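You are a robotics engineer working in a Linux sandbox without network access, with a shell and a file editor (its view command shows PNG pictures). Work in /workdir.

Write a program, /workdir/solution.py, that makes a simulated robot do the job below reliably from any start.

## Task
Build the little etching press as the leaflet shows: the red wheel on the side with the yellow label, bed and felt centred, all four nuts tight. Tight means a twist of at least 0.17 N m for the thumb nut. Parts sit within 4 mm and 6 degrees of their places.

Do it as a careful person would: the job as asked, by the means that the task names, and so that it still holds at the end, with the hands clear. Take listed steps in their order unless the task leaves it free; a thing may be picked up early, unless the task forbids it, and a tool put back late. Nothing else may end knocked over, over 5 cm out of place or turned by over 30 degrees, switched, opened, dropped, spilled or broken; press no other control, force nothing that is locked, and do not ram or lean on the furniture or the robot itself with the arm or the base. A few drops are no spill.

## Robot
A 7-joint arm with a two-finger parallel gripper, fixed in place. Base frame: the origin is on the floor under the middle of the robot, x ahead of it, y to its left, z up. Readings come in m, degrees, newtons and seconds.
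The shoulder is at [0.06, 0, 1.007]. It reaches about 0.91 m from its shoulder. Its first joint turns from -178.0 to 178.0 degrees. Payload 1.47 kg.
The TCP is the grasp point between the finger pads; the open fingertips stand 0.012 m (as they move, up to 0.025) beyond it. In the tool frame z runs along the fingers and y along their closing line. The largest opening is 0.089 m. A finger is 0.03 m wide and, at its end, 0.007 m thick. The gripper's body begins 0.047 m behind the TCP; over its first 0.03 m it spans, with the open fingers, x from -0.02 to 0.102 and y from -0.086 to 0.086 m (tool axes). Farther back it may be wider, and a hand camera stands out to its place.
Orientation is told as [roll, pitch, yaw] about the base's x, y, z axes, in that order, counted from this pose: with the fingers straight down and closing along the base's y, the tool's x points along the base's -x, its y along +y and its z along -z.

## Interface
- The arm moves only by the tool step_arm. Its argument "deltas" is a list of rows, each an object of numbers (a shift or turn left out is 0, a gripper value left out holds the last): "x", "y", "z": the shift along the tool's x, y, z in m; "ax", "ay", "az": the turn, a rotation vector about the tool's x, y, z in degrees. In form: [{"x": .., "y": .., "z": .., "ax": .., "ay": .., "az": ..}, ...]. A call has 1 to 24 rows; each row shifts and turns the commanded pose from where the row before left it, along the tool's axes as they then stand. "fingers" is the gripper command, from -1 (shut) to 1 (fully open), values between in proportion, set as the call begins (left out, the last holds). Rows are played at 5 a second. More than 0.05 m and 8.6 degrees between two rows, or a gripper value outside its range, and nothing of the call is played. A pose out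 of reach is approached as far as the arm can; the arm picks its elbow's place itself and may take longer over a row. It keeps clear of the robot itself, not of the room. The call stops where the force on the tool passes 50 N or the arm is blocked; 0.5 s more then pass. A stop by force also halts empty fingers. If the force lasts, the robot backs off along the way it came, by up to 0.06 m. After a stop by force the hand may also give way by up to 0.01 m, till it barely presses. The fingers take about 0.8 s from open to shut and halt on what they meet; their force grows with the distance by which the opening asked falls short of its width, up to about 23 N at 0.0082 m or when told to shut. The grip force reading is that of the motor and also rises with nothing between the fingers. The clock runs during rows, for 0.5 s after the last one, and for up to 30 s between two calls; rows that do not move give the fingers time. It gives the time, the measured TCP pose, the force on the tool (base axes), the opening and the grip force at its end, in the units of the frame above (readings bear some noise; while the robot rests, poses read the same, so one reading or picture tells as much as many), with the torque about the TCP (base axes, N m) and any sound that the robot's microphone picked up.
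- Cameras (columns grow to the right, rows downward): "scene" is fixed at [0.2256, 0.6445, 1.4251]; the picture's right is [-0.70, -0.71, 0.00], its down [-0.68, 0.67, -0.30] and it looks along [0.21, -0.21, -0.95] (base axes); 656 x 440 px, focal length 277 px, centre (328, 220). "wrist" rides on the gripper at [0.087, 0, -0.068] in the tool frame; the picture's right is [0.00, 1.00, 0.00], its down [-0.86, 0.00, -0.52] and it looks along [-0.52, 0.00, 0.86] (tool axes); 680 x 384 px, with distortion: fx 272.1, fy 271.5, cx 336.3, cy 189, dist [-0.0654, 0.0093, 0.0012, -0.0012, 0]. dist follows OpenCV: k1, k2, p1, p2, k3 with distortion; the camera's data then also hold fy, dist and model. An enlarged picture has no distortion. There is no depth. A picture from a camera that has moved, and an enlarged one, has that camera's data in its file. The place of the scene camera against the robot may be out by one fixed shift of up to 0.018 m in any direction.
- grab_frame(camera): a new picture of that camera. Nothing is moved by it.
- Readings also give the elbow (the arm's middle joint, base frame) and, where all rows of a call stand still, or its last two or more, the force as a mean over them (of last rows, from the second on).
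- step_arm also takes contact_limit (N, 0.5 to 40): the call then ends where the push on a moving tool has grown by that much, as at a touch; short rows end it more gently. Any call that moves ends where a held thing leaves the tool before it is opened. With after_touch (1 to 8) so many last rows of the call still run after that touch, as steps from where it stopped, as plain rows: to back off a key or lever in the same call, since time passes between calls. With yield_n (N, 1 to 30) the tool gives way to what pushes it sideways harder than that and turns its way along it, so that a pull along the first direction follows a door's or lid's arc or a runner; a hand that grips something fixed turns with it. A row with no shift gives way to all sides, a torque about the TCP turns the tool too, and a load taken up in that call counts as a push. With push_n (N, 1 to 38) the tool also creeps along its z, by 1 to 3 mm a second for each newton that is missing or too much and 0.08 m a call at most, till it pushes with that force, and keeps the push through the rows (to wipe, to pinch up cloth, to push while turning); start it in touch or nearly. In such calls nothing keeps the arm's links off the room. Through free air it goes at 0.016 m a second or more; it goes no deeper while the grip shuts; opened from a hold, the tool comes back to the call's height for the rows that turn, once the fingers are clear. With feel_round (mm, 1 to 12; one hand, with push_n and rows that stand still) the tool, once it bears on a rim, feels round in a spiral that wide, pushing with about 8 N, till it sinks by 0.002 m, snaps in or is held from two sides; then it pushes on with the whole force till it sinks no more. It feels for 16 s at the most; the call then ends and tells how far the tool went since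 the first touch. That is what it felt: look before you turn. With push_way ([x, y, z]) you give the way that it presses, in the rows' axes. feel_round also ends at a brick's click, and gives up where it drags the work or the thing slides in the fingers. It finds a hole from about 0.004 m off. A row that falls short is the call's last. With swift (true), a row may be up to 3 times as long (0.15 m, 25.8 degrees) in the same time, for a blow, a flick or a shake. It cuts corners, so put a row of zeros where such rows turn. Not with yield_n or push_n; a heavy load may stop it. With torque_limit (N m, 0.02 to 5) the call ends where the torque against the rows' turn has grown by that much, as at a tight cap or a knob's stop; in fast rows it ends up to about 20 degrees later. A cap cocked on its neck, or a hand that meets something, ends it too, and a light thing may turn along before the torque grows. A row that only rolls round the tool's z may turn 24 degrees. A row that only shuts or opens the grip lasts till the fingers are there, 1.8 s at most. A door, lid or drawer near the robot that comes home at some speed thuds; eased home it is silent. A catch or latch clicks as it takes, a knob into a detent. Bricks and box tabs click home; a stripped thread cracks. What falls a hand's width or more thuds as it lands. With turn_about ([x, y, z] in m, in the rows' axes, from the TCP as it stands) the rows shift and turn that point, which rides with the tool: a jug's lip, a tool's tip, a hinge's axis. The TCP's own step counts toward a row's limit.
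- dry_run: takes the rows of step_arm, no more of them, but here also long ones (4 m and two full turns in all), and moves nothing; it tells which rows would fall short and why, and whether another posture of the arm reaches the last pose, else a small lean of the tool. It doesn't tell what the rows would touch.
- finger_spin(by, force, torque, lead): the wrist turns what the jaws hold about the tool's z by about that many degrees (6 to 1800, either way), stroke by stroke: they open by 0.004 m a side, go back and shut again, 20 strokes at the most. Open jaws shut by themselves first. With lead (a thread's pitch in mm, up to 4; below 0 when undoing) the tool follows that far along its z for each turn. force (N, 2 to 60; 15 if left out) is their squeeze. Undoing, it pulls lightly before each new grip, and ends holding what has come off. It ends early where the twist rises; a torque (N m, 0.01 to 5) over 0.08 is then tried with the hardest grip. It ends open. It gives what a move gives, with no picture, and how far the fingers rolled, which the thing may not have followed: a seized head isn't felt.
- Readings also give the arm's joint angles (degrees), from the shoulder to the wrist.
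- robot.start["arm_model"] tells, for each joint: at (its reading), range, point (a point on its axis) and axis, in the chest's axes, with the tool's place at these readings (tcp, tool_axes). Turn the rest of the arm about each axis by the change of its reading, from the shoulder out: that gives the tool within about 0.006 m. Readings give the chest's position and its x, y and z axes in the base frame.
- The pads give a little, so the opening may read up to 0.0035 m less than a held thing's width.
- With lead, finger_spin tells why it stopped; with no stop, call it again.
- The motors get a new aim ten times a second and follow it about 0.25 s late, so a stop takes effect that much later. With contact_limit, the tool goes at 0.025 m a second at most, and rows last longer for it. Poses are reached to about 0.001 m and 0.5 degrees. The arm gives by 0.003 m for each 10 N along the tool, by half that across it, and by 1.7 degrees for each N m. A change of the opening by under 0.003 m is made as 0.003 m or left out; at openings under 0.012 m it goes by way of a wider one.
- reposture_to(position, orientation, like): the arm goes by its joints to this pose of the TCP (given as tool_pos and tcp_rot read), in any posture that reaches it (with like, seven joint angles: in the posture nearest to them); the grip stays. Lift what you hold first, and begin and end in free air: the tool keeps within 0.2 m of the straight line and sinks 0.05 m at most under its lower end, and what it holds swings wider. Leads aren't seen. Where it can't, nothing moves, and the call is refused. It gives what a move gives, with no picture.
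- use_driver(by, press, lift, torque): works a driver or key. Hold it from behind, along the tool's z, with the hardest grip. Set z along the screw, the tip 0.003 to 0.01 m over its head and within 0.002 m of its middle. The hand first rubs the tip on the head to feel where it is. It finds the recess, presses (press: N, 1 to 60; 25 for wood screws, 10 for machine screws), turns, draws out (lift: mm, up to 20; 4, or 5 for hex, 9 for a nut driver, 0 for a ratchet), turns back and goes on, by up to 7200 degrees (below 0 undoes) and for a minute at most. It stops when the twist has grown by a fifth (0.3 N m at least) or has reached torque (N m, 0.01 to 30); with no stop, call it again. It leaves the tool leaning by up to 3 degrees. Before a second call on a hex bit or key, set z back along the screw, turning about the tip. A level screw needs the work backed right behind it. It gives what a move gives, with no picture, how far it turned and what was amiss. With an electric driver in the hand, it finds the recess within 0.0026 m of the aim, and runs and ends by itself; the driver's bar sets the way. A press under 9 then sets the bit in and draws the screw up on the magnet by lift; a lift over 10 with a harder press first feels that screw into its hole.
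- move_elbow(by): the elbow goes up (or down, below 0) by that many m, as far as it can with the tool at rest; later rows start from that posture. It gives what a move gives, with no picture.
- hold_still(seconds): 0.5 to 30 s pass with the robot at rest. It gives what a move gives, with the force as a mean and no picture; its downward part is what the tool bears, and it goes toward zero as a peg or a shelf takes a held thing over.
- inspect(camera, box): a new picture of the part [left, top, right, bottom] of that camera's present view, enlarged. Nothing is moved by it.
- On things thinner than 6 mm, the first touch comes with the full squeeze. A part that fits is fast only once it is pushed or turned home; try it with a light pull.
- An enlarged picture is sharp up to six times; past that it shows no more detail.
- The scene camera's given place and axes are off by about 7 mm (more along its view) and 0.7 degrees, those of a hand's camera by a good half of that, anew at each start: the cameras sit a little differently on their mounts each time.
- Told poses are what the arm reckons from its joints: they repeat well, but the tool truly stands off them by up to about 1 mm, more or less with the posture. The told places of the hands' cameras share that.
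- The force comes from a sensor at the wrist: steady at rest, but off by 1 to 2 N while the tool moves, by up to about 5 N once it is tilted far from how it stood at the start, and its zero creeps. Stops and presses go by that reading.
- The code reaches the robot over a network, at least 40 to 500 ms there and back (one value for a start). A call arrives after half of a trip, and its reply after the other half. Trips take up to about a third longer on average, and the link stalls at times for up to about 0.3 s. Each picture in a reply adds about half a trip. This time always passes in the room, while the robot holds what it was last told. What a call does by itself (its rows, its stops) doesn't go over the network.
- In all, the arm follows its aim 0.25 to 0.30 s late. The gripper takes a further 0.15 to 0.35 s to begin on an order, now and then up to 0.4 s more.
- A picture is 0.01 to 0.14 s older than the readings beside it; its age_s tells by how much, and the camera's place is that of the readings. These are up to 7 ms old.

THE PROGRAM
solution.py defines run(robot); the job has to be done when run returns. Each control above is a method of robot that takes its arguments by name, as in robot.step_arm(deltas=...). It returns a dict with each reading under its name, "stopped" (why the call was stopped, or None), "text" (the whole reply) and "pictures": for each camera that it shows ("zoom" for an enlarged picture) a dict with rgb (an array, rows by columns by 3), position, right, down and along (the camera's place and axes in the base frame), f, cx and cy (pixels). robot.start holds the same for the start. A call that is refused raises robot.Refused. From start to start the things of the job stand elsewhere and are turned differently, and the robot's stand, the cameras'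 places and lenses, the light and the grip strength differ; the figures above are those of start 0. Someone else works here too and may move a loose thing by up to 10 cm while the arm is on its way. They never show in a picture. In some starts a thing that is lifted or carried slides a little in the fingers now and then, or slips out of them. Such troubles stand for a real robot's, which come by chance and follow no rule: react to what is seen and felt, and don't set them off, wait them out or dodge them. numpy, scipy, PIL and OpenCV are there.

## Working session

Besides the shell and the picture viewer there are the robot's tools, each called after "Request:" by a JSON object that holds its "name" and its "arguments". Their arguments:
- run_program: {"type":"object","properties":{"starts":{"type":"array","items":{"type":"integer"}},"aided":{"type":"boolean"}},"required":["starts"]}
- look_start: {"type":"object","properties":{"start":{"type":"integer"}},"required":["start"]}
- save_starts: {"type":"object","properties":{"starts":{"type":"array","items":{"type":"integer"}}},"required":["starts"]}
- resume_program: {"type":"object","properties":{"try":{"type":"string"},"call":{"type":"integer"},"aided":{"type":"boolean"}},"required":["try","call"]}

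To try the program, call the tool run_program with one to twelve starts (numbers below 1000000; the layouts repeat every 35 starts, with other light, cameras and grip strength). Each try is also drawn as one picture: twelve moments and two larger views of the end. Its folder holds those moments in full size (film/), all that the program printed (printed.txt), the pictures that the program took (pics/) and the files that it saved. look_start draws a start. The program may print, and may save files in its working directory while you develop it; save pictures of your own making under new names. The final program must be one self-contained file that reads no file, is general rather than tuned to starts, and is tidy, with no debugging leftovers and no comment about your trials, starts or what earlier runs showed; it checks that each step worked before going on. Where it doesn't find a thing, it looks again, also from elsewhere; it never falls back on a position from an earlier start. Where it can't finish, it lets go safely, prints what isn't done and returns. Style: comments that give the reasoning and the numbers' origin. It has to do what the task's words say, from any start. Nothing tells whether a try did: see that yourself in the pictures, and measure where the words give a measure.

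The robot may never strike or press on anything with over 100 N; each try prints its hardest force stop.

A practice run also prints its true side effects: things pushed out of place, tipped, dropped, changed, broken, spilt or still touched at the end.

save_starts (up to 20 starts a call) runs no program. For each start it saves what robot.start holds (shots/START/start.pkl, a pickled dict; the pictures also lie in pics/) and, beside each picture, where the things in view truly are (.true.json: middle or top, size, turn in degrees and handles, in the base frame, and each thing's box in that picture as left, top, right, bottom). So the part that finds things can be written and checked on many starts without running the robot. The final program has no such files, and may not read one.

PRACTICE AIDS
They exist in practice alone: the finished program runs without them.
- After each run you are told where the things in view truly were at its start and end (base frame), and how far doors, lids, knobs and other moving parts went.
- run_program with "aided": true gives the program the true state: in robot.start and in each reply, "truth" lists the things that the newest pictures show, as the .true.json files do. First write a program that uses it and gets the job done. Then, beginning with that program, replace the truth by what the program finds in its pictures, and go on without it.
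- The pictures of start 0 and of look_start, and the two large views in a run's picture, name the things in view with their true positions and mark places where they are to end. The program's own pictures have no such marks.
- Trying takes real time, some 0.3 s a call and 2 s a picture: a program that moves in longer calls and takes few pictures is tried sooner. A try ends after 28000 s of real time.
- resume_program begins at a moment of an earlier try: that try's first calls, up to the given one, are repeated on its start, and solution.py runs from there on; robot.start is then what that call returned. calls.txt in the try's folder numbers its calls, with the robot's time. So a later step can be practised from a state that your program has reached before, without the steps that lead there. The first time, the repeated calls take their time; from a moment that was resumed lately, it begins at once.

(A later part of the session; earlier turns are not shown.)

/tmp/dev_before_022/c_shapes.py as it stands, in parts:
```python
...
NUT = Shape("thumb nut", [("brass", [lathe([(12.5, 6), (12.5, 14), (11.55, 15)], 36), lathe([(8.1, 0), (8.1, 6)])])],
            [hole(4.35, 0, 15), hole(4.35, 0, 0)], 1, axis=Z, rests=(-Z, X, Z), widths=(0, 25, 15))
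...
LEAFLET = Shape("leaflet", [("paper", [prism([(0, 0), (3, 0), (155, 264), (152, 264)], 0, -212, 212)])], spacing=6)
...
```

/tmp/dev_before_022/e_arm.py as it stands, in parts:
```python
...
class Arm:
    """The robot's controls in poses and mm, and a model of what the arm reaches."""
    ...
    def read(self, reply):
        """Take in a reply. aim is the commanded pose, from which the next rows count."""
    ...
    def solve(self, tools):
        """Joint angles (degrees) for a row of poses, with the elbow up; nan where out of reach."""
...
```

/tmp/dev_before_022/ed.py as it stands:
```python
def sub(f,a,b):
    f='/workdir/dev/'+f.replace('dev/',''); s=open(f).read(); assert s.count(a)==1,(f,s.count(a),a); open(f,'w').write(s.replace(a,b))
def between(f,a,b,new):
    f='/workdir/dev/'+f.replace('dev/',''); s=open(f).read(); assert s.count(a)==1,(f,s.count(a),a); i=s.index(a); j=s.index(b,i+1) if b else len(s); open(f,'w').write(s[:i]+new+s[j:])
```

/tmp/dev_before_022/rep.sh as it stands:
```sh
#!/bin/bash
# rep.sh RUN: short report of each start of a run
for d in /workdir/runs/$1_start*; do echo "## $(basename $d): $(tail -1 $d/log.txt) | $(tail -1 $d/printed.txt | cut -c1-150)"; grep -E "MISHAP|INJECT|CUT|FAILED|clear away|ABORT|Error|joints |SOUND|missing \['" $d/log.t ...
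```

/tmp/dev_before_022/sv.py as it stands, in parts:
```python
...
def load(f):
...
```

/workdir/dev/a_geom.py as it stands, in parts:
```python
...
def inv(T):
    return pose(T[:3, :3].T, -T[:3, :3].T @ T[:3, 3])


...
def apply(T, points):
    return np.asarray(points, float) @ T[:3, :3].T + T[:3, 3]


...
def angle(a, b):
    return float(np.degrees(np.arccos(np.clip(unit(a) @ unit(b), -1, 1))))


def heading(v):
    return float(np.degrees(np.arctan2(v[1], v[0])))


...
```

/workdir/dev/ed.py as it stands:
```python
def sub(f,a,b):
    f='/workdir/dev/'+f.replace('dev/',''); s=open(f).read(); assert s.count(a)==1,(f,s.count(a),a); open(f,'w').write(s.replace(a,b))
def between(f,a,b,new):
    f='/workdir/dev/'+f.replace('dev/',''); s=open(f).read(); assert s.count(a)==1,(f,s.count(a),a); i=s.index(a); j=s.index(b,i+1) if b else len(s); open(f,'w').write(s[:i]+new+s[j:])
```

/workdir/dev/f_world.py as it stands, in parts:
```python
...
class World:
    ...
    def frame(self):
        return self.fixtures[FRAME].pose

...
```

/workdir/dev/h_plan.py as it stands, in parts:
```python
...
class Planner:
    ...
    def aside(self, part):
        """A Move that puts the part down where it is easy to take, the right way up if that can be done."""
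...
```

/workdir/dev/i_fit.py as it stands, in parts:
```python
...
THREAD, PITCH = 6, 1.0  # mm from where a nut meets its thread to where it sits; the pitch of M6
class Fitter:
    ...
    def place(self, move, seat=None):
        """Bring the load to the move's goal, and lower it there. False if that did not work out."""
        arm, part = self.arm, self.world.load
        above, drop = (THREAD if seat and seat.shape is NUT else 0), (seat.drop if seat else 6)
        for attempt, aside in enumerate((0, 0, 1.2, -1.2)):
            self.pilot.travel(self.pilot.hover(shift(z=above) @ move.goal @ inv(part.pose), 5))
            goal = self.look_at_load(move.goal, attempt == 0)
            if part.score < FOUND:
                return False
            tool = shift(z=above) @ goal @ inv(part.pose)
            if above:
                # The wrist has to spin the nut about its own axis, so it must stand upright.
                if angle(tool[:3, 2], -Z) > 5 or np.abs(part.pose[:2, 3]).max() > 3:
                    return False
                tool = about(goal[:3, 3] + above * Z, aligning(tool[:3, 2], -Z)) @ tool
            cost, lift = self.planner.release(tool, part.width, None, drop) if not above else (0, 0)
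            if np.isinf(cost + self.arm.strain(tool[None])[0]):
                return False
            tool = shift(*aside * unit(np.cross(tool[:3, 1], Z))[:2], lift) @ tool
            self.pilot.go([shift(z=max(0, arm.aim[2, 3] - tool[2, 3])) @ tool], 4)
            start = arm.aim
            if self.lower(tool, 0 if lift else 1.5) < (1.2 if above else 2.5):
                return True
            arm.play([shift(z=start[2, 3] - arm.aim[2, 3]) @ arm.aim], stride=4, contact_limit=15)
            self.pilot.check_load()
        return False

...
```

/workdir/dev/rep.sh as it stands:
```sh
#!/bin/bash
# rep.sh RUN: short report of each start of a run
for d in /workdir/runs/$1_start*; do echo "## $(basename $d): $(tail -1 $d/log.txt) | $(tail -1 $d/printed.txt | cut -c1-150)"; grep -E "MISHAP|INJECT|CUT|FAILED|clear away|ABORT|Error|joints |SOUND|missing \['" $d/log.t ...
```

```bash
cd /workdir && dev/rep.sh 024 20; for s in 88 108 115; do echo "#### $s"; grep -n -B22 "would not go in" runs/024_start$s/log.txt | grep -v "survey\|update" | cut -c1-200; done
```

```text
## 024_start105:   2000 END cpu 229 MB 402 | The press is built.
   465   clear away top roller
   900 MISHAP in check_load : the yoke bar slipped from the jaws
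  1507 MISHAP in check_load : the thumb nut slipped from the jaws
## 024_start108:   2339 END cpu 274 MB 402 | The press is built.
   254 MISHAP in check_load : the bearing slipped from the jaws
   309   clear away bearing
   366   clear away bearing
   451 MISHAP in check_load : the bearing slipped from the jaws
   780   clear away top roller
   865   PLACE FAILED
   884 MISHAP in advance : the felt would not go in
## 024_start114:   1801 END cpu 216 MB 419 | The press is built.
## 024_start115:   2221 END cpu 330 MB 410 | The press is built.
   437   PLACE FAILED
   461 MISHAP in advance : the felt would not go in
   546   PLACE FAILED
   571 MISHAP in advance : the felt would not go in
   774   clear away pressure block
   906   clear away pressure block
  1604 MISHAP in check_load : the thumb nut slipped from the jaws
  1664   clear away thumb nut
  1944   clear away thumb nut
## 024_start85:   1981 END cpu 233 MB 409 | The press is built.
   144 MISHAP in check_load : the bearing slipped from the jaws
## 024_start86:   1786 END cpu 209 MB 415 | The press is built.
  1506   clear away thumb nut
## 024_start88:   1996 END cpu 242 MB 400 | The press is built.
   133 MISHAP in grip : the jaws did not get the bearing
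   473   PLACE FAILED
   490 MISHAP in advance : the bed would not go in
## 024_start89:   1945 END cpu 260 MB 402 | The press is built.
   501   clear away top roller
  1219 MISHAP in check_load : the thumb nut slipped from the jaws
#### 88
50-   316   lowered, left 0.3
51-   324 == seat 1 bearing 2 cpu 147
52-   337   examine bearing 0.73 moved [ 0.4 -0.3 -0.2] F[  0.  -36.8  21.4] up[ 0. -0.  1.] yaw 1.1  frame [-0.1   0.33 -0.04] 0.02 pic 11
53-   337 == seat 2 drive roller 1 cpu 149
54-   352   examine drive roller 0.61 moved [ 0.1  0.7 -0.4] F[   2.  -108.6   37.3] up[0.05 0.36 0.93] yaw 83.4  frame [0. 0. 0.] -0.00 pic 12
55-   352   plan drive roller 24 c2.3 w26 tip[ 0.  -0.1 -6.5] lean 1 0 lift 0
56-   369   grip 25.9 off [-0.19 -0.15 -0.77] F [-1.   1.5 -0.3] j [ 73.6  29.1  10.6 107.8  -7.9  43.4  46.8]
57-   378   in hand [ 0.05  0.07 -0.04] [0.   0.08 0.05] 0.62  goal [-0.05  0.28 -0.01] pic 13
58-   394      play 1.5 stopped in row 5: the force on the tool changed by as much a F [-0.8  0.8 -2.9] M [-0.17 -0.18  0.  ] F[ 0.1  0.8 33.2] up[0. 0. 1.] yaw -0.2
59-   394   lowered, left -0.3
60-   401 == seat 2 drive roller 2 cpu 153
61-   417   examine drive roller 0.59 moved [ 1.5 -1.5 -0.7] F[-0.   2.  32.9] up[ 0. -0.  1.] yaw -0.3  frame [ 0.22  0.15 -0.09] 0.02 pic 14
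62-   417 == seat 3 bed 1 cpu 155
63-   438   examine bed 0.59 moved [-0.3 -0.2  1.4] F[ -96.1 -215.4   17.1] up[-0.02 -0.    1.  ] yaw 82.9  frame [0. 0. 0.] -0.00 pic 15
64-   438   plan bed 4 c6.7 w54 tip[57.5  0.  -0.3] lean 1 0 lift 6
65-   464   grip 54.2 off [ 1.2   0.03 -0.19] F [-0.3  0.   0.2] j [ 69.5  52.8  19.3  71.7 -17.1  59.5 -41.3]
66-   473   in hand [-0.01  0.   -0.77] [-0.16  1.34 -0.02] 0.61  goal [-0.41 -0.31 -0.  ] pic 16
67-   473   PLACE FAILED
68-   473   plan bed 4 c0.4 w54 tip[57.5 -0.   0.5] lean False 1 lift 0
69-   482   in hand [-1.87  0.08  4.82] [-0.3  -2.65 -0.12] 0.67  goal [0. 0. 0.] pic 17
70-   486      play 1.5  F [-0.5  0.6 -1.9] M [-0.17 -0.14  0.  ] F[ -95.8 -214.5   15.6] up[ 0. -0.  1.] yaw 83.2
71-   486   lowered, left -1.5
72:   490 MISHAP in advance : the bed would not go in
#### 108
100-   749   examine bed 0.63 moved [ 0.7 -1.  -0.3] F[ 1.2  0.  46.2] up[-0.  0.  1.] yaw 179.2  frame [-0.   -0.17 -0.  ] 0.08 pic 24
101-   749 == seat 4 felt 1 cpu 194
102-   764   examine felt 0.74 moved [ 0.2  0.5 -0.5] F[-302.9 -109.3   15.7] up[-0.  0.  1.] yaw 172.0  frame [0. 0. 0.] -0.00 pic 25
103-   764   plan felt 4 c6.2 w52 tip[57.5  0.  -4.9] lean 0 0 lift 6
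104-   764   plan top roller 48 c2.7 w26 tip[ 0.  -3.9  4.8] lean 16 15 lift 0
105-   780   examine top roller 0.57 moved [-0.2 -0.1  0.1] F[-266.   -76.1   24.4] up[0.21 0.94 0.28] yaw 46.2  frame [0. 0. 0.] -0.00 pic 26
106-   780   clear away top roller
107-   780   plan top roller 48 c2.7 w26 tip[ 0.   3.9 -4.8] lean 16 15 lift 0
108-   803   grip 25.7 off [-0.02  0.51 -0.03] F [ 0.3  1.3 -0.1] j [ 68.1  39.3  10.6  93.5  10.5  52.6 -41.8]
109-   810   in hand [-0.02  0.02 -0.41] [-0.11  0.73  0.07] 0.66  goal [0. 0. 0.] pic 27
110-   816      play 1.5  F [ 0.6 -1.2 -1.7] M [ 0.09  0.03 -0.02] F[-211.  -108.7   29.4] up[ 0. -0.  1.] yaw 5.4
111-   816   lowered, left -0.7
112-   823 == seat 4 felt 2 cpu 202
113-   837   examine felt 0.69 moved [ 0.2 -0.1  0.4] F[-302.7 -109.2   18.9] up[-0.   -0.02 -1.  ] yaw 171.4  frame [0. 0. 0.] -0.00 pic 28
114-   837   plan felt 4 c6.2 w52 tip[57.5  0.   7.7] lean 1 0 lift 6
115-   856   grip 51.9 off [-0.55  0.22  0.4 ] F [ 0.3  0.2 -0.5] j [ 82.9  45.9   8.6  83.1  -6.8  52.  -27.8]
116-   865   in hand [-0.01  0.01 -0.43] [-0.19  0.61  0.04] 0.72  goal [-0.11  0.17 -0.  ] pic 29
117-   865   PLACE FAILED
118-   865   plan felt 4 c0.5 w52 tip[57.4 -0.1  9.1] lean False 0 lift 1
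119-   874   in hand [-1.37  0.02  4.49] [-0.21  3.73  0.01] 0.86  goal [0. 0. 0.] pic 30
120-   880      play 1.5 stopped in row 9: the force on the tool changed by as much a F [0.  0.6 0.2] M [-0.05  0.01 -0.02] F[-302.9 -117.7   18.9] up[ 0.  0. -1.] yaw -174.8
121-   880   lowered, left -0.9
122:   884 MISHAP in advance : the felt would not go in
#### 115
45-   291   lowered, left 0.2
46-   297 == seat 2 drive roller 2 cpu 189
47-   307   examine drive roller 0.62 moved [ 0.7 -0.6 -0.3] F[ 0.4  0.8 33.3] up[0. 0. 1.] yaw 0.1  frame [ 0.15 -0.08 -0.07] 0.04 pic 11
48-   307 == seat 3 bed 1 cpu 191
49-   325   examine bed 0.56 moved [ 0.5 -0.6  4.1] F[-281.4   -0.7   21.3] up[ 0. -0. -1.] yaw 5.6  frame [0. 0. 0.] -0.00 pic 12
50-   325   plan bed 4 c6.5 w54 tip[57.5  0.   6.3] lean 0 0 lift 6
51-   351   grip 54.0 off [-0.69  0.03 -0.26] F [-0.1  0.4 -0.5] j [ 40.2  41.8   1.8  89.1  -1.1  49.2 -51.2]
52-   359   in hand [-0.03  0.05 -0.51] [-0.3   0.32 -0.03] 0.61  goal [ 0.22 -0.18  0.  ] pic 13
53-   370      play 1.5  F [-0.3  0.5 -2.2] M [-0.17 -0.04 -0.01] F[ 0.3 -0.  58.2] up[-0.    0.01 -1.  ] yaw -0.0
54-   370   lowered, left -0.4
55-   377 == seat 3 bed 2 cpu 199
56-   389   examine bed 0.64 moved [ 0.  -0.1 -1.1] F[ 0.2  0.2 45.5] up[-0.01  0.01  1.  ] yaw -0.6  frame [-0.1  -0.13 -0.07] 0.00 pic 14
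57-   389 == seat 4 felt 1 cpu 201
58-   405   examine felt 0.59 moved [ 0.5 -0.4  0.2] F[-300.5 -108.    15.5] up[-0.    0.01  1.  ] yaw 5.6  frame [0. 0. 0.] 0.00 pic 15
59-   405   plan felt 4 c6.1 w52 tip[57.5  0.  -4.9] lean 1 0 lift 5
60-   424   grip 52.0 off [-0.98 -0.15 -0.18] F [-0.4  0.5 -0.4] j [ 36.5  33.9  15.7 105.1 -12.1  43.  -34.7]
61-   437   in hand [ 0.01  0.07 -1.46] [-0.34  2.84 -0.09] 0.59  goal [-0.21 -0.19 -0.  ] pic 16
62-   437   PLACE FAILED
63-   437   plan felt 4 c0.3 w52 tip[57.7 -0.2 -3.3] lean False 2 lift 0
64-   448   in hand [0.   0.03 0.04] [-0.21 -0.2  -0.05] 0.61  goal [0. 0. 0.] pic 17
65-   455      play 1.5  F [0.3 0.6 1.6] M [ 0.15 -0.08 -0.05] F[-300.8 -108.3   17. ] up[0.01 0.   1.  ] yaw 5.6
66-   455   lowered, left -0.5
67:   461 MISHAP in advance : the felt would not go in
68-   483     missing [] pic 19
69-   498   slab bed F[ 0.3 -0.2 46.5] up[0. 0. 1.] yaw -0.4 
70-   498 == seat 4 felt 2 cpu 213
71-   514   examine felt 0.60 moved [ 0.   1.7 -1.5] F[-302.  -108.3   15.6] up[-0.    0.01  1.  ] yaw -175.5  frame [0. 0. 0.] -0.00 pic 21
72-   514   plan felt 4 c6.2 w52 tip[-57.5   0.   -3.5] lean 0 0 lift 5
73-   533   grip 52.0 off [-0.62  0.43  0.03] F [-0.1  0.5 -0.5] j [ 30.4  35.1  22.9 105.  -18.8  43.9 -29. ]
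74-   546   in hand [-0.01  0.07 -1.38] [-0.25  1.89 -0.06] 0.64  goal [ 0.24  0.5  -0.  ] pic 22
75-   546   PLACE FAILED
76-   546   plan felt 4 c0.3 w52 tip[-57.6   0.1  -3. ] lean False 1 lift 0
77-   558   in hand [-0.02  0.02 -0.14] [-0.11 -0.03 -0.01] 0.64  goal [0. 0. 0.] pic 23
78-   564      play 1.5  F [0.8 1.  1.7] M [ 0.2  -0.02 -0.07] F[-301.2 -107.5   17.3] up[ 0. -0.  1.] yaw -174.5
79-   564   lowered, left -0.1
80:   571 MISHAP in advance : the felt would not go in
```

```bash
cd /workdir && python - <<'EOF'
exec(open('dev/ed.py').read())
sub('dev/i_fit.py','''        above, drop = (THREAD if seat and seat.shape is NUT else 0), (seat.drop if seat else 6)
''','''        above = THREAD if seat and seat.shape is NUT else 0
        drop = (seat.drop if seat else 4) + 3  # more than was planned with, as the part may have slid a little
''')
EOF
grep -n -B5 -A8 "did not get" runs/024_start88/log.txt | cut -c1-200; sed -n 28,62p runs/024_start108/log.txt | grep -v "  play" | cut -c1-200; grep -h "did not get\|has been moved\|not where it was" runs/02[0-4]_start*/log.txt | cut -c7- | sort | uniq -c
```

```text
19-    61     survey thumb nut 0.47 [366. 262. 757.] up [-0.  0.  1.]
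20-    61     missing [] pic 2
21-    61 == seat 0 bearing 1 cpu 117
22-   106   examine bearing 0.72 moved [ 0.6  1.1 -0.9] F[-21.6 198.5   7.1] up[ 0. -0.  1.] yaw -7.5  frame [0. 0. 0.] -0.00 pic 3
23-   106   plan bearing 2 c3.9 w17 tip[-0.   0.   8.3] lean 0 0 lift 12
24:   133 MISHAP in grip : the jaws did not get the bearing
25-   159     update bearing 0.63 [415. 350. 756.] up [0. 0. 1.]
26-   159     missing [] pic 5
27-   159 == seat 0 bearing 2 cpu 132
28-   181   examine bearing 0.74 moved [-0.  -0.1 -0.6] F[-36.2 240.7   7.1] up[ 0. -0.  1.] yaw 159.6  frame [0. 0. 0.] -0.00 pic 6
29-   181   plan bearing 2 c4.0 w17 tip[-0.   0.   8.3] lean 0 0 lift 12
30-   199   grip 17.1 off [-0.1  -0.58  0.04] F [-0.2  0.2  0. ] j [ 62.9  23.1 -18.4 121.8  11.8  36.6   8.3]
31-   208   in hand [-0.01  0.04 -0.07] [ 0.08 -0.04  0.03] 0.73  goal [0.4  0.17 0.  ] pic 7
32-   214      play 1.5 stopped in row 9: the force on the tool changed by as much a F [-1.   0.  -1.1] M [-0.12 -0.04 -0.01] F[-0.2 36.5 88.1] up[-0.01  0.    1.  ] yaw -179.8
   177   lowered, left -0.1
   184 == seat 0 bearing 2 cpu 107
   200   examine bearing 0.62 moved [-0.   0.3 -0.4] F[ 0.1 37.1 21.2] up[ 0. -0.  1.] yaw 178.4  frame [-0.33  0.03 -0.06] 0.05 pic 5
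   200 == seat 1 bearing 1 cpu 109
   215   examine bearing 0.80 moved [-0.1  0.3 -0.5] F[226.4 -45.4   7.1] up[ 0. -0.  1.] yaw 138.2  frame [0. 0. 0.] 0.00 pic 6
   215   plan bearing 2 c3.9 w17 tip[-0.   0.   8.3] lean 0 0 lift 12
   243   grip 16.8 off [ 0.07 -0.28  0.12] F [-0.2  0.1  0.2] j [ 52.7  20.4 -24.9 127.1  15.   35.1 109. ]
   254 MISHAP in check_load : the bearing slipped from the jaws
   277     update thumb nut 0.64 [363. 279. 747.] up [0. 0. 1.]
   277     update bearing 0.63 [370. 301. 748.] up [-0.14  0.99 -0.  ]
   277     missing [] pic 8
   277 == seat 1 bearing 2 cpu 133
   309   examine bearing 0.69 moved [ 0.2  0.1 -0.2] F[101.  -82.4   7.7] up[-0.85  0.53  0.  ] yaw -121.7  frame [0. 0. 0.] 0.00 pic 9
   309   plan bearing 2 None
   309   plan bearing 2 None
   309   clear away bearing
   309   plan bearing 60 None
   309   plan bearing 60 None
   309   plan bearing 60 None
   309   plan bearing 240 c2.9 w24 tip[ 0.   1.8 20.5] lean 15 6 lift 0
   337   grip 24.2 off [ 0.4   0.3  -0.11] F [ 0.2 -0.1  0.1] j [ 37.7  11.8   5.3 141.7  33.2  20.9  94.1]
   343   in hand [-1.24 -0.01 -0.01] [-0.02  0.46 -0.01] 0.84  goal [0. 0. 0.] pic 10
   349   lowered, left -0.8
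   356 == seat 1 bearing 3 cpu 148
   366   examine bearing 0.74 moved [ 1.3 -3.8 -3.1] F[184.  -42.5  15.7] up[-0.98  0.19  0.  ] yaw 79.3  frame [0. 0. 0.] 0.00 pic 11
   366   plan bearing 2 None
   366   plan bearing 2 None
   366   clear away bearing
   366   plan bearing 60 c4.7 w24 tip[ 0.  -1.8  9. ] lean 30 37 lift 0
   386   grip 24.2 off [ 0.55 -0.39 -0.35] F [-0.8  0.4  0.3] j [ 53.6  25.   -7.7 119.2 -33.4  50.9 132.1]
      3  MISHAP in examine : the bearing is not where it was
      2  MISHAP in examine : the bed is not where it was
      2  MISHAP in examine : the felt is not where it was
      4  MISHAP in examine : the yoke bar is not where it was
      1  MISHAP in grip : the bearing has been moved
      1  MISHAP in grip : the felt has been moved
      5  MISHAP in grip : the jaws did not get the bearing
      1  MISHAP in grip : the jaws did not get the bed
      1  MISHAP in grip : the jaws did not get the felt
      1  MISHAP in grip : the thumb nut has been moved
```

```bash
cd /workdir && for d in runs/0*_start*; do [ -f $d/log.txt ] || continue; n=$(grep -c "slipped from the jaws" $d/log.txt); i=$(grep -c INJECT $d/log.txt); [ $n -gt 0 ] && echo "$(basename $d) slips $n inj $i [$(grep "slipped from the jaws" $d/log.txt | sed 's/.*: the //; s/ slipped.*//' | tr '\n' ',')] $(tail -1 $d/printed.txt | cut -c1-60) $(grep -c ABORT $d/log.txt)"; done; echo; ls -d runs/0*_start* | wc -l; grep -L INJECT runs/0*_start*/log.txt | wc -l
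```

```text
012_start0 slips 1 inj 0 [bearing,] The press is built. 0
012_start11 slips 1 inj 0 [yoke bar,] Looking again: the frame has moved. 1
012_start15 slips 1 inj 0 [bed,] Looking again: a pressure block is missing. 1
014_start13 slips 1 inj 0 [thumb nut,] The press is built. 0
014_start14 slips 2 inj 0 [pressure block,thumb nut,] The press is built. 0
014_start3 slips 1 inj 0 [yoke bar,] Looking again: no way was found to take the yoke bar. 1
014_start6 slips 1 inj 0 [thumb nut,] The press is built. 0
016_start2 slips 2 inj 0 [bearing,yoke bar,] The press is built. 0
016_start5 slips 1 inj 0 [pressure block,] The press is built. 0
017_start11 slips 1 inj 0 [thumb nut,] The press is built. 0
017_start3 slips 2 inj 0 [pressure block,thumb nut,] The press is built. 0
019_start35 slips 1 inj 0 [bearing,] Looking again: a felt is missing. 1
019_start41 slips 1 inj 0 [felt,] Looking again: the felt slipped from the jaws. 1
019_start54 slips 2 inj 0 [top roller,thumb nut,] The press is built. 0
020_start35 slips 1 inj 0 [thumb nut,] The press is built. 0
020_start40 slips 3 inj 0 [bearing,bearing,drive roller,] The press is built. 0
020_start41 slips 2 inj 0 [bearing,bearing,] The press is built. 0
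020_start42 slips 1 inj 0 [yoke bar,] The press is built. 0
020_start51 slips 1 inj 0 [bearing,] The press is built. 0
021_start38 slips 1 inj 4 [pressure block,] The press is built. 0
021_start46 slips 2 inj 2 [bearing,bed,] Looking again: a top roller is missing. 1
021_start47 slips 2 inj 2 [bearing,bearing,] Looking again: a top roller is missing. 1
021_start50 slips 2 inj 2 [bearing,top roller,] Looking again: a top roller is missing. 1
022_start71 slips 1 inj 0 [thumb nut,] The press is built. 0
022_start75 slips 2 inj 0 [bearing,bed,] The press is built. 0
023_start74 slips 1 inj 4 [top roller,] Looking again: injected slip. 1
024_start105 slips 2 inj 0 [yoke bar,thumb nut,] The press is built. 0
024_start108 slips 2 inj 0 [bearing,bearing,] The press is built. 0
024_start115 slips 1 inj 0 [thumb nut,] The press is built. 0
024_start85 slips 1 inj 0 [bearing,] The press is built. 0
024_start89 slips 1 inj 0 [thumb nut,] The press is built. 0

101
63
```

```bash
cd /workdir && cat dev/x_drop.py; for s in 77 82; do grep -v "  play" runs/023_start$s/log.txt | tail -22 | cut -c1-170; ls runs/023_start$s/d*ex_* | tail -2; done
```

```text
# ======================= FAULT INJECTION =======================
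_place = Fitter.place
_F = dict(rng=None, done=set())
def _faulty(self, move, seat=None):
    if _F['rng'] is None:
        _F['rng'] = rng = np.random.default_rng(int(abs(self.world.frame[0, 3]) * 1000) + SALT)
        _F['drop'] = set(rng.choice(11, 3, replace=False)); _F['blind'] = int(rng.choice([2, 3, 4, 5, 8]))
    rng = _F['rng']
    k = SEATS.index(seat) if seat else None
    if k == _F['blind'] and ('b', k) not in _F['done']:
        _F['done'].add(('b', k)); log('  INJECT blind'); self.world.load.score = 0.1
        return False
    if k in _F['drop'] and k not in _F['done']:
        _F['done'].add(k); part = self.world.load
        d = rng.uniform(-25, 25, 2)
        self.pilot.travel(self.pilot.hover(shift(*d, 0) @ move.goal @ inv(part.pose), 12))
        log('  INJECT drop', part.shape.name, in_frame(self.arm.tool @ part.pose))
        self.arm.fingers(part.width + 8); self.world.load = None
        raise Mishap("injected slip", self.arm.tool[:3, 3])
    return _place(self, move, seat)
Fitter.place = _faulty
SALT = 1
_adv = Builder.advance
def _short(self, seat):
    if SEATS.index(seat) > 10 and not any(p.tries for p in self.world.loose()) and not any(self.world.missing(s.shape) for s in SEATS):
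        self.recheck(); log('CUT SHORT', self.faults); raise Abort()
    return _adv(self, seat)
Builder.advance = _short
  3010     missing [] pic 117
  3023   slab bed F[ 2.4 -0.3 46.5] up[ 0. -0.  1.] yaw 179.8 err [-0.4 -0.7  0. ] true tilt 0 yaw 137.0
  3023   slab felt F[ 0.5  0.5 52.5] up[0. 0. 1.] yaw -0.3 err [-0.2 -0.8  0.4] true tilt 0 yaw -43.0
  3023 == seat 13 thumb nut 11 cpu 596
  3041   examine thumb nut 0.79 moved [0.1 0.2 0.3] F[74.5 54.1  1.7] up[-0.    0.3   0.96] yaw -71.1 err [ 0.  -0.5 -0.7] true tilt 17 yaw 175.0 frame [0. 0. 0.] 0.00 pi
  3041   plan thumb nut 24 None
  3041   clear away thumb nut
  3041   plan thumb nut 60 None
  3041   plan thumb nut 60 None
  3041   plan thumb nut 60 None
  3041   plan thumb nut 12 None
  3041   plan thumb nut 12 None
  3041   plan thumb nut 12 None
  3041   plan thumb nut 60 None
  3041   plan thumb nut 60 None
  3041   plan thumb nut 60 None
  3041 MISHAP in clear_away : no way was found to take the thumb nut
  3073     missing [] pic 121
  3086   slab bed F[ 2.4 -0.4 46.5] up[ 0. -0.  1.] yaw 179.7 err [-0.4 -0.8  0.1] true tilt 0 yaw 137.0
  3086   slab felt F[ 0.6  0.4 52.5] up[0. 0. 1.] yaw -0.4 err [-0.1 -1.   0.5] true tilt 0 yaw -43.0
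  3092 ABORT
  3092 END cpu 621 MB 425
runs/023_start77/d115_ex_thumbnut.pkl
runs/023_start77/d119_ex_thumbnut.pkl
  2162     missing [] pic 91
  2171   slab bed F[-0.  -0.8 46.5] up[ 0. -0.  1.] yaw 179.9 err [-0.1 -0.  -0. ] true tilt 0 yaw -4.0
  2171   slab felt F[ 1.1  1.3 52.5] up[ 0. -0.  1.] yaw -1.0 err [0.2 0.  0.4] true tilt 180 yaw 175.0
  2171 == seat 7 pressure block 11 cpu 1110
  2184   examine pressure block 0.73 moved [ 0.  -0.1 -0.2] F[ 61.9 100.2  15.3] up[ 0. -0. -1.] yaw 137.0 err [ 0.3 -0.2 -0.2] true tilt 180 yaw -47.0 frame [0. 0. 0.] 0
  2184   plan pressure block 2 None
  2184   clear away pressure block
  2184   plan pressure block 60 None
  2184   plan pressure block 60 None
  2184   plan pressure block 60 None
  2184   plan pressure block 240 None
  2184   plan pressure block 240 None
  2184   plan pressure block 240 None
  2184   plan pressure block 60 None
  2184   plan pressure block 60 None
  2184   plan pressure block 60 None
  2184 MISHAP in clear_away : no way was found to take the pressure block
  2229     missing [] pic 95
  2244   slab bed F[ 0.1 -0.7 46.5] up[ 0. -0.  1.] yaw 179.9 err [ 0.4  0.1 -0. ] true tilt 0 yaw -4.0
  2244   slab felt F[ 1.   1.3 52.5] up[ 0. -0.  1.] yaw -0.9 err [ 0.4 -0.   0.4] true tilt 180 yaw 175.0
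  2250 ABORT
  2250 END cpu 1179 MB 412
runs/023_start82/d089_ex_pressureblock.pkl
runs/023_start82/d093_ex_pressureblock.pkl
```

```bash
cd /workdir && cat > dev/t43.py <<'EOF'
# why no plan for parts behind the frame?
exec(open('/workdir/dev/sv.py').read())
np.set_printoptions(suppress=True,precision=2,linewidth=220)
_strain=Arm.strain
def loose_strain(self,tools):
    q = self.solve(tools).T
    share = np.max([(abs(q[0]) - 150) / 20, (75 - q[3]) / 35, (q[3] - 140) / 22, (abs(q[4]) - 40) / 40,
                    (20 - q[5]) / 50, (q[5] - 125) / 30, (abs(q[6]) - 120) / 61], 0)
    return np.where(share <= 1, np.maximum(share, 0), np.inf)
for f in ['runs/023_start77/d119_ex_thumbnut.pkl','runs/023_start82/d093_ex_pressureblock.pkl',sorted(glob.glob('runs/014_start3/d*ex_yoke*'))[-1]]:
    D,V,b=load(f); w=b.world; part=D['list'][D['index']]
    print(f,part.middle,'in leaflet',apply(inv(w.fixtures[LEAFLET].pose),part.middle),'frame in leaflet',apply(inv(w.fixtures[LEAFLET].pose),w.frame[:3,3]),heading((inv(w.fixtures[LEAFLET].pose)@w.frame)[:3,0]))
    for name,fn in (('as is',_strain),('q7 free',loose_strain)):
        Arm.strain=fn
        m=b.planner.aside(part)
        print('  ',name,m and (round(m.cost,1),m.width,b.arm.solve((m.start@m.grasp)[None]),round(angle((m.start@m.grasp)[:3,2],-Z))))
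    Arm.strain=_strain
EOF
python dev/t43.py; python -c "
import pickle;S=pickle.load(open('shots/0/start.pkl','rb'));print(S['arm_model']['range'])"
```

```text
runs/023_start77/d119_ex_thumbnut.pkl [436.   449.55 749.34] in leaflet [125.6   -9.08   8.9 ] frame in leaflet [ 53.32 -68.25   0.2 ] 2.234937033965466
   as is None
   q7 free None
runs/023_start82/d093_ex_pressureblock.pkl [364.32 523.77 747.8 ] in leaflet [ 16.19 -11.57   7.34] frame in leaflet [  33.09 -128.14    0.07] 39.963466676740794
   as is None
   q7 free None
runs/014_start3/d052_ex_yokebar.pkl [375.37 543.49 745.7 ] in leaflet [-63.83  11.3    5.58] frame in leaflet [ 15.68 -78.49  -0.09] -6.230708656107061
   as is None
   q7 free None
[[-175.0, 175.0], [-116.0, 118.0], [-175.0, 175.0], [-3.0, 181.0], [-175.0, 175.0], [-95.0, 178.0], [-175.0, 175.0]]
```

```bash
cd /workdir && cat dev/a_geom.py dev/d_tcalib.py; cat build.sh
```

```text
"""Build the little etching press.

The wrist camera is calibrated on the fingers and on the press frame. Every thing on
the bench is then found by fitting a solid model of it to the edges and colours in
pictures from several sides.

The seats are filled in the leaflet's order. For each, a part is measured from close
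by, a grasp that is free at both ends of the move is planned, the part is measured
again in the jaws, and it is lowered by touch. A seat counts as filled only once the
part has been seen in it; a nut must also have stood up to the twist. Whatever turns
out otherwise than expected raises a Mishap, upon which the robot looks again.
"""
import collections
import contextlib
import copy
import functools
import itertools

import cv2
import numpy as np
from scipy.ndimage import map_coordinates, maximum_filter1d
from scipy.spatial import ConvexHull, KDTree
from scipy.spatial.transform import Rotation

# ---------------------------------------------------------------------------
# Poses are 4 x 4 matrices. Lengths are in mm and angles in degrees; only the
# Arm and View classes see the robot's metres.
# ---------------------------------------------------------------------------
X, Y, Z = np.eye(3)


def unit(v):
    v = np.asarray(v, float)
    return v / np.maximum(np.linalg.norm(v, axis=-1, keepdims=True), 1e-12)


def shift(x=0.0, y=0.0, z=0.0):
    T = np.eye(4)
    T[:3, 3] = x, y, z
    return T


def turn(axis, degrees):
    T = np.eye(4)
    T[:3, :3] = cv2.Rodrigues(unit(axis) * np.radians(degrees))[0]
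    return T


def pose(R, p):
    """One pose, or a row of them."""
    T = np.zeros(np.broadcast_shapes(np.shape(R)[:-2], np.shape(p)[:-1]) + (4, 4))
    T[..., :3, :3], T[..., :3, 3], T[..., 3, 3] = R, p, 1
    return T


def inv(T):
    return pose(T[:3, :3].T, -T[:3, :3].T @ T[:3, 3])


def about(point, T):
    """The turn T, made about that point."""
    return shift(*point) @ T @ shift(*-np.asarray(point))


def apply(T, points):
    return np.asarray(points, float) @ T[:3, :3].T + T[:3, 3]


def rotvec(R):
    return np.degrees(Rotation.from_matrix(R[:3, :3]).as_rotvec())


def angle(a, b):
    return float(np.degrees(np.arccos(np.clip(unit(a) @ unit(b), -1, 1))))


def heading(v):
    return float(np.degrees(np.arctan2(v[1], v[0])))


def wrap(degrees):
    return (degrees + 180) % 360 - 180


def gap(A, B):
    """Distance and angle between two poses."""
    return np.linalg.norm(A[:3, 3] - B[:3, 3]), np.linalg.norm(rotvec(inv(A) @ B))


def nudged(T, step):
    """T shifted by step[:3] and turned about its own origin by step[3:] (rad), in outer axes."""
    return pose(cv2.Rodrigues(np.array(step[3:6]))[0] @ T[:3, :3], T[:3, 3] + step[:3])


def aligning(a, b):
    """The shortest turn that takes direction a to direction b."""
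    axis = np.cross(a, b)
    if np.linalg.norm(axis) < 1e-9:
        axis = np.cross(a, [0.3, 0.5, 0.8])
    return turn(axis, angle(a, b))


def blend(A, B, share):
    """The pose that lies this share of the way from A to B."""
    step = np.r_[B[:3, 3] - A[:3, 3], np.radians(rotvec(B @ inv(A)))]
    return nudged(A, step * share)


def sphere_points(count):
    """Evenly spread directions (a Fibonacci spiral)."""
    z = 1 - (2 * np.arange(count) + 1) / count
    phi = np.arange(count) * np.pi * (3 - np.sqrt(5))
    return np.c_[np.sqrt(1 - z * z) * np.cos(phi), np.sqrt(1 - z * z) * np.sin(phi), z]


DIRECTIONS = sphere_points(300)  # about 12 degrees apart


# ---------------------------------------------------------------------------
# Shapes: every thing is a union of convex solids, each given by its corners.
# ---------------------------------------------------------------------------
def box(xs, ys, zs):
    """All points with these coordinates: the corners of a box, or a lattice."""
    return np.stack(np.meshgrid(xs, ys, zs, indexing="ij"), -1).reshape(-1, 3).astype(float)


def lathe(profile, sides=24):
    """A convex solid of revolution about z from (radius, z) pairs."""
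    phi = np.arange(sides) * 2 * np.pi / sides
    return np.array([(r * np.cos(a), r * np.sin(a), z) for r, z in profile for a in phi])


def prism(outline, axis, a, b):
    """A flat outline drawn out from a to b along the axis with that number."""
    return np.array([np.insert(np.array(p, float), axis, t) for p in outline for t in (a, b)])


def mirrored(solids, *axes):
    for axis in axes:
        solids = solids + [s * (1 - 2 * axis) for s in solids]
    return solids


class Solids:
    """A union of convex solids, as half-spaces, for distance and sight tests."""

    def __init__(self, solids):
        hulls = [ConvexHull(corners) for corners in solids]
        planes = [np.float32(np.unique(hull.equations.round(5) + 0.0, axis=0)) for hull in hulls]
        self.pieces = [(p, hull.min_bound[:, None], hull.max_bound[:, None]) for p, hull in zip(planes, hulls)]
        self.planes = np.vstack(planes)
        self.first = np.cumsum([0] + [len(p) for p in planes[:-1]])
        self.each, self.corners = solids, np.vstack(solids)
        self.low, self.high = self.corners.min(0), self.corners.max(0)
        self.middle = (self.low + self.high) / 2
        self.radius = np.linalg.norm(self.corners - self.middle, axis=1).max()

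    def heights(self, points):
        return self.planes[:, :3] @ np.asarray(points, np.float32).T + self.planes[:, 3:]

    def distance(self, points, reach=2.0):
        """Below 0 inside; outside it exceeds neither the true distance nor reach."""
        found = np.full(len(points), reach, np.float32)
        near = np.flatnonzero(((points > self.low - reach) & (points < self.high + reach)).all(1))
        columns = np.ascontiguousarray(points[near].T, np.float32)
        for planes, low, high in self.pieces if len(near) else ():
            close = ((columns > low - reach) & (columns < high + reach)).all(0)
            index = near[close]
            found[index] = np.minimum(found[index], (planes[:, :3] @ columns[:, close] + planes[:, 3:]).max(0))
        return found

    def hides(self, points, eye):
        """Which points have a solid between themselves and the eye.

        The solids are shrunk by 0.2 mm, so that no edge hides itself.
        """
        near, far = self.heights(points) + 0.2, self.heights([eye]) + 0.2
        with np.errstate(divide="ignore", invalid="ignore"):
            cut = near / (near - far)
        enter = np.where(near > 0, np.where(far < 0, cut, 2), 0)
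        leave = np.where((near <= 0) & (far > 0), cut, 1)
        return (np.maximum.reduceat(enter, self.first) < np.minimum.reduceat(leave, self.first)).any(0)


def in_sight(points, eye, things):
    """Which points none of the (solids, pose) pairs hides from the eye."""
    shown = np.ones(len(points), bool)
    for solids, T in things:
        index, back = np.flatnonzero(shown), inv(T)
        local, origin = apply(back, points[index]), apply(back, eye)
        near = np.linalg.norm(np.cross(unit(local - origin), solids.middle - origin), axis=1) < solids.radius
        if near.any():
            shown[index[near]] = ~solids.hides(local[near], origin)
    return shown


class Shape(Solids):
    """A thing's solids, with sample points on its edges and on its faces.

    paints: (colour, solids) pairs, the most telling colour first.
    marks: (closed outline, face normal) pairs for holes, which show as edges
    but do not change the solid.
    flips: the axes about which half a turn leaves the thing as it was.
    axis: its axis, if it is round.
    rests: the directions that point down when it lies at rest, the usual one first.
    widths: its width along x, y and z where the jaws can take it that way, else 0.
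    weight: in N, where that matters.
    """

    def __init__(self, name, paints, marks=(), spacing=2.0, flips=(), axis=None, rests=(-Z,), widths=(), weight=0):
        self.painted = [(corners, colour) for colour, solids in paints for corners in solids]
        super().__init__([corners for corners, _ in self.painted])
        self.name, self.axis, self.rests, self.widths, self.weight = name, axis, unit(rests), widths, weight
        self.paints = tuple(colour for colour, _ in paints)
        self.twins = np.array([np.eye(4)] + [about(self.middle, turn(a, 180)) for a in flips])
        self.spins = np.array([np.eye(4)] if axis is None else [turn(axis, a) for a in range(0, 360, 15)])
        self._aspects = {}
        edges, skin = [], []
        random = np.random.default_rng(0)
        for colour, (_, solids) in enumerate(paints):
            for corners in solids:
                hull = ConvexHull(corners)
                normals = hull.equations[:, :3]
                for i, triangle in enumerate(hull.simplices):
                    for k, j in enumerate(hull.neighbors[i]):
                        if i < j and normals[i] @ normals[j] < 0.9999:
                            edges.append((*corners[np.delete(triangle, k)], normals[i], normals[j]))
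                    a, b, c = corners[triangle]
                    area = np.linalg.norm(np.cross(b - a, c - a)) / 2
                    count = int(area / (1.5 * spacing) ** 2 + random.random())
                    skin += [(w @ corners[triangle], normals[i], colour) for w in random.dirichlet([1] * 3, count)]
        points, normals, colours = (np.array(column) for column in zip(*skin))
        bare = self.distance(points + 0.3 * normals) > 0.1
        self.skin, self.skin_normal, self.skin_paint = points[bare], normals[bare], colours[bare]

        point, along, left, right = self._sample(edges, spacing)
        # Where two solids meet flush there is no edge to be seen: of a ring of
        # points round it, about half or all then lie inside the union.
        phi = (np.arange(24) + 0.5) * np.pi / 12
        ring = np.cos(phi)[:, None, None] * left + np.sin(phi)[:, None, None] * np.cross(along, left)
        inside = np.array([self.distance(point + 0.2 * r) < 0 for r in ring]).sum(0)
        smooth = (left * right).sum(1) > 0.92
        keep = np.where(smooth, inside < 14, (np.abs(inside - 12) > 0) & (inside < 23))
        columns = [c[keep] for c in (point, along, left, right, smooth)]
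        if marks:
            drawn = self._sample([(a, b, n, n) for outline, n in marks
                                  for a, b in zip(outline, np.roll(outline, 1, 0))], spacing / 1.5)
            drawn.append(np.zeros(len(drawn[0]), bool))
            columns = [np.concatenate(pair) for pair in zip(columns, drawn)]
        self.point, self.along, self.left, self.right, self.smooth = columns
        self.cloud = np.vstack([self.skin, self.point])

    @staticmethod
    def _sample(edges, spacing):
        rows, owed = [], 0.5
        for a, b, left, right in edges:
            owed += np.linalg.norm(b - a) / spacing
            count, owed = int(owed), owed % 1
            rows += [(a + (b - a) * (k + 0.5) / count, unit(b - a), left, right) for k in range(count)]
        return [np.array(column) for column in zip(*rows)]

    def keep_edges(self, keep):
        self.point, self.along, self.left, self.right, self.smooth = (
            column[keep] for column in (self.point, self.along, self.left, self.right, self.smooth))

    def seen_edges(self, eye):
        """The edge samples that show from the eye (given in the thing's own axes).

        A round surface has an edge only where it turns away from the eye.
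        """
        sight = unit(eye - self.point)
        left, right = (self.left * sight).sum(1), (self.right * sight).sum(1)
        index = np.flatnonzero(np.where(self.smooth, left * right < 0, np.maximum(left, right) > 0.05))
        return index[~self.hides(self.point[index], eye)]

    def seen_skin(self, eye):
        index = np.flatnonzero((self.skin_normal * unit(eye - self.skin)).sum(1) > 0.2)
        return index[~self.hides(self.skin[index], eye)]

    def aspect(self, k):
        """An even choice of the edge and face samples that show from DIRECTIONS[k]."""
        if k not in self._aspects:
            eye = self.middle + DIRECTIONS[k] * (300 + 2 * self.radius)
            self._aspects[k] = [np.resize(index if len(index) else 0, count) if len(index) < count
                                else index[np.arange(count) * len(index) // count]
                                for index, count in ((self.seen_edges(eye), 96), (self.seen_skin(eye), 48))]
        return self._aspects[k]


def find_fingers(mount, view):
    """A first calibration: shift the camera till it sees the fingers where they are."""
    fingers, bare = finger_shape(view.opening), view.redrawn(view.rgb, view.f, view.centre)
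    bare.blockers = []
    # The told place of the camera is off by about 4 mm along each axis.
    poses = np.array([view.tool @ shift(*d) for d in itertools.product(np.arange(-15, 16, 1.5), repeat=3)])
    poses = climb(fingers, poses, [bare], (1, 0.6, 0.3), 20, LEVEL, colour=False)
    fits = [fit(fingers, T, [bare], (0.7, 0.5, 0.4, 0.3), prior=stiffness([9, 9, 9, 0.3, 0.3, 0.3])) for T in poses[:5]]
    best = max(fits, key=lambda T: agreement(fingers, T, [bare], slack=0.15))
    mount[:] = inv(view.told) @ view.tool @ inv(best) @ view.camera
    return fingers, view.tool, bare


def calibrate(mount, frame, frame_views, finger_sights, reaches):
    """Find the wrist camera's true place on the hand, and return the frame's pose.

    The fingers, whose place is known, fix the camera's position; the frame, seen
    from several sides, fixes its axes. mount is changed in place. Each view may
    also be off by a shift of its own, as the arm's true pose is.
    """
    size = 12 + 3 * len(frame_views)
    for reach in reaches:
        H, g = np.zeros((size, size)), np.zeros(size)
        H[:6, :6] = stiffness([10, 10, 10, 1, 1, 1])
        H[6:12, 6:12] = UPRIGHT
        H[12:, 12:] = np.eye(size - 12) / 0.3 ** 2
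        for k, (shape, T, view) in enumerate([(FRAME, frame, v) for v in frame_views] + finger_sights):
            index = shown_edges(shape, T, view)
            if len(index) <= 5:
                continue
            points, across, miss, weight = edge_equations(shape, T, view, index, reach if shape is FRAME else 0.4)
            J = np.zeros((len(index), size))
            J[:, :6] = -motion_columns(points, across, view.eye) @ np.kron(np.eye(2), view.camera[:3, :3])
            if shape is FRAME:
                J[:, 6:12] = motion_columns(points, across, frame[:3, 3])
                J[:, 12 + 3 * k:15 + 3 * k] = across
            else:
                weight = 9 * weight  # the fingers are three times nearer
            H += J.T @ (J * weight[:, None])
            g += J.T @ (weight * miss)
        step = np.linalg.solve(H, g)
        mount[:] = mount @ nudged(np.eye(4), step[:6])
        frame = nudged(frame, step[6:12])
    return frame
#!/bin/bash
# build.sh [extra files]: concatenates the modules into solution.py
cd /workdir; cat $(ls dev/[a-l]_*.py) "$@" > solution.py; python3 -m py_compile solution.py
```

```bash
cd /workdir && ./build.sh && awk 'length>120{print FILENAME": "FNR}' solution.py; grep -n "open(\|pickle\|imwrite\|truth\|DEBUG\|start [0-9]" solution.py; wc solution.py; md5sum solution.py
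```

```text
  2356  15470 121744 solution.py
0c75e8da0bcc52c55a5b2fe7a9a46ba1  solution.py
```

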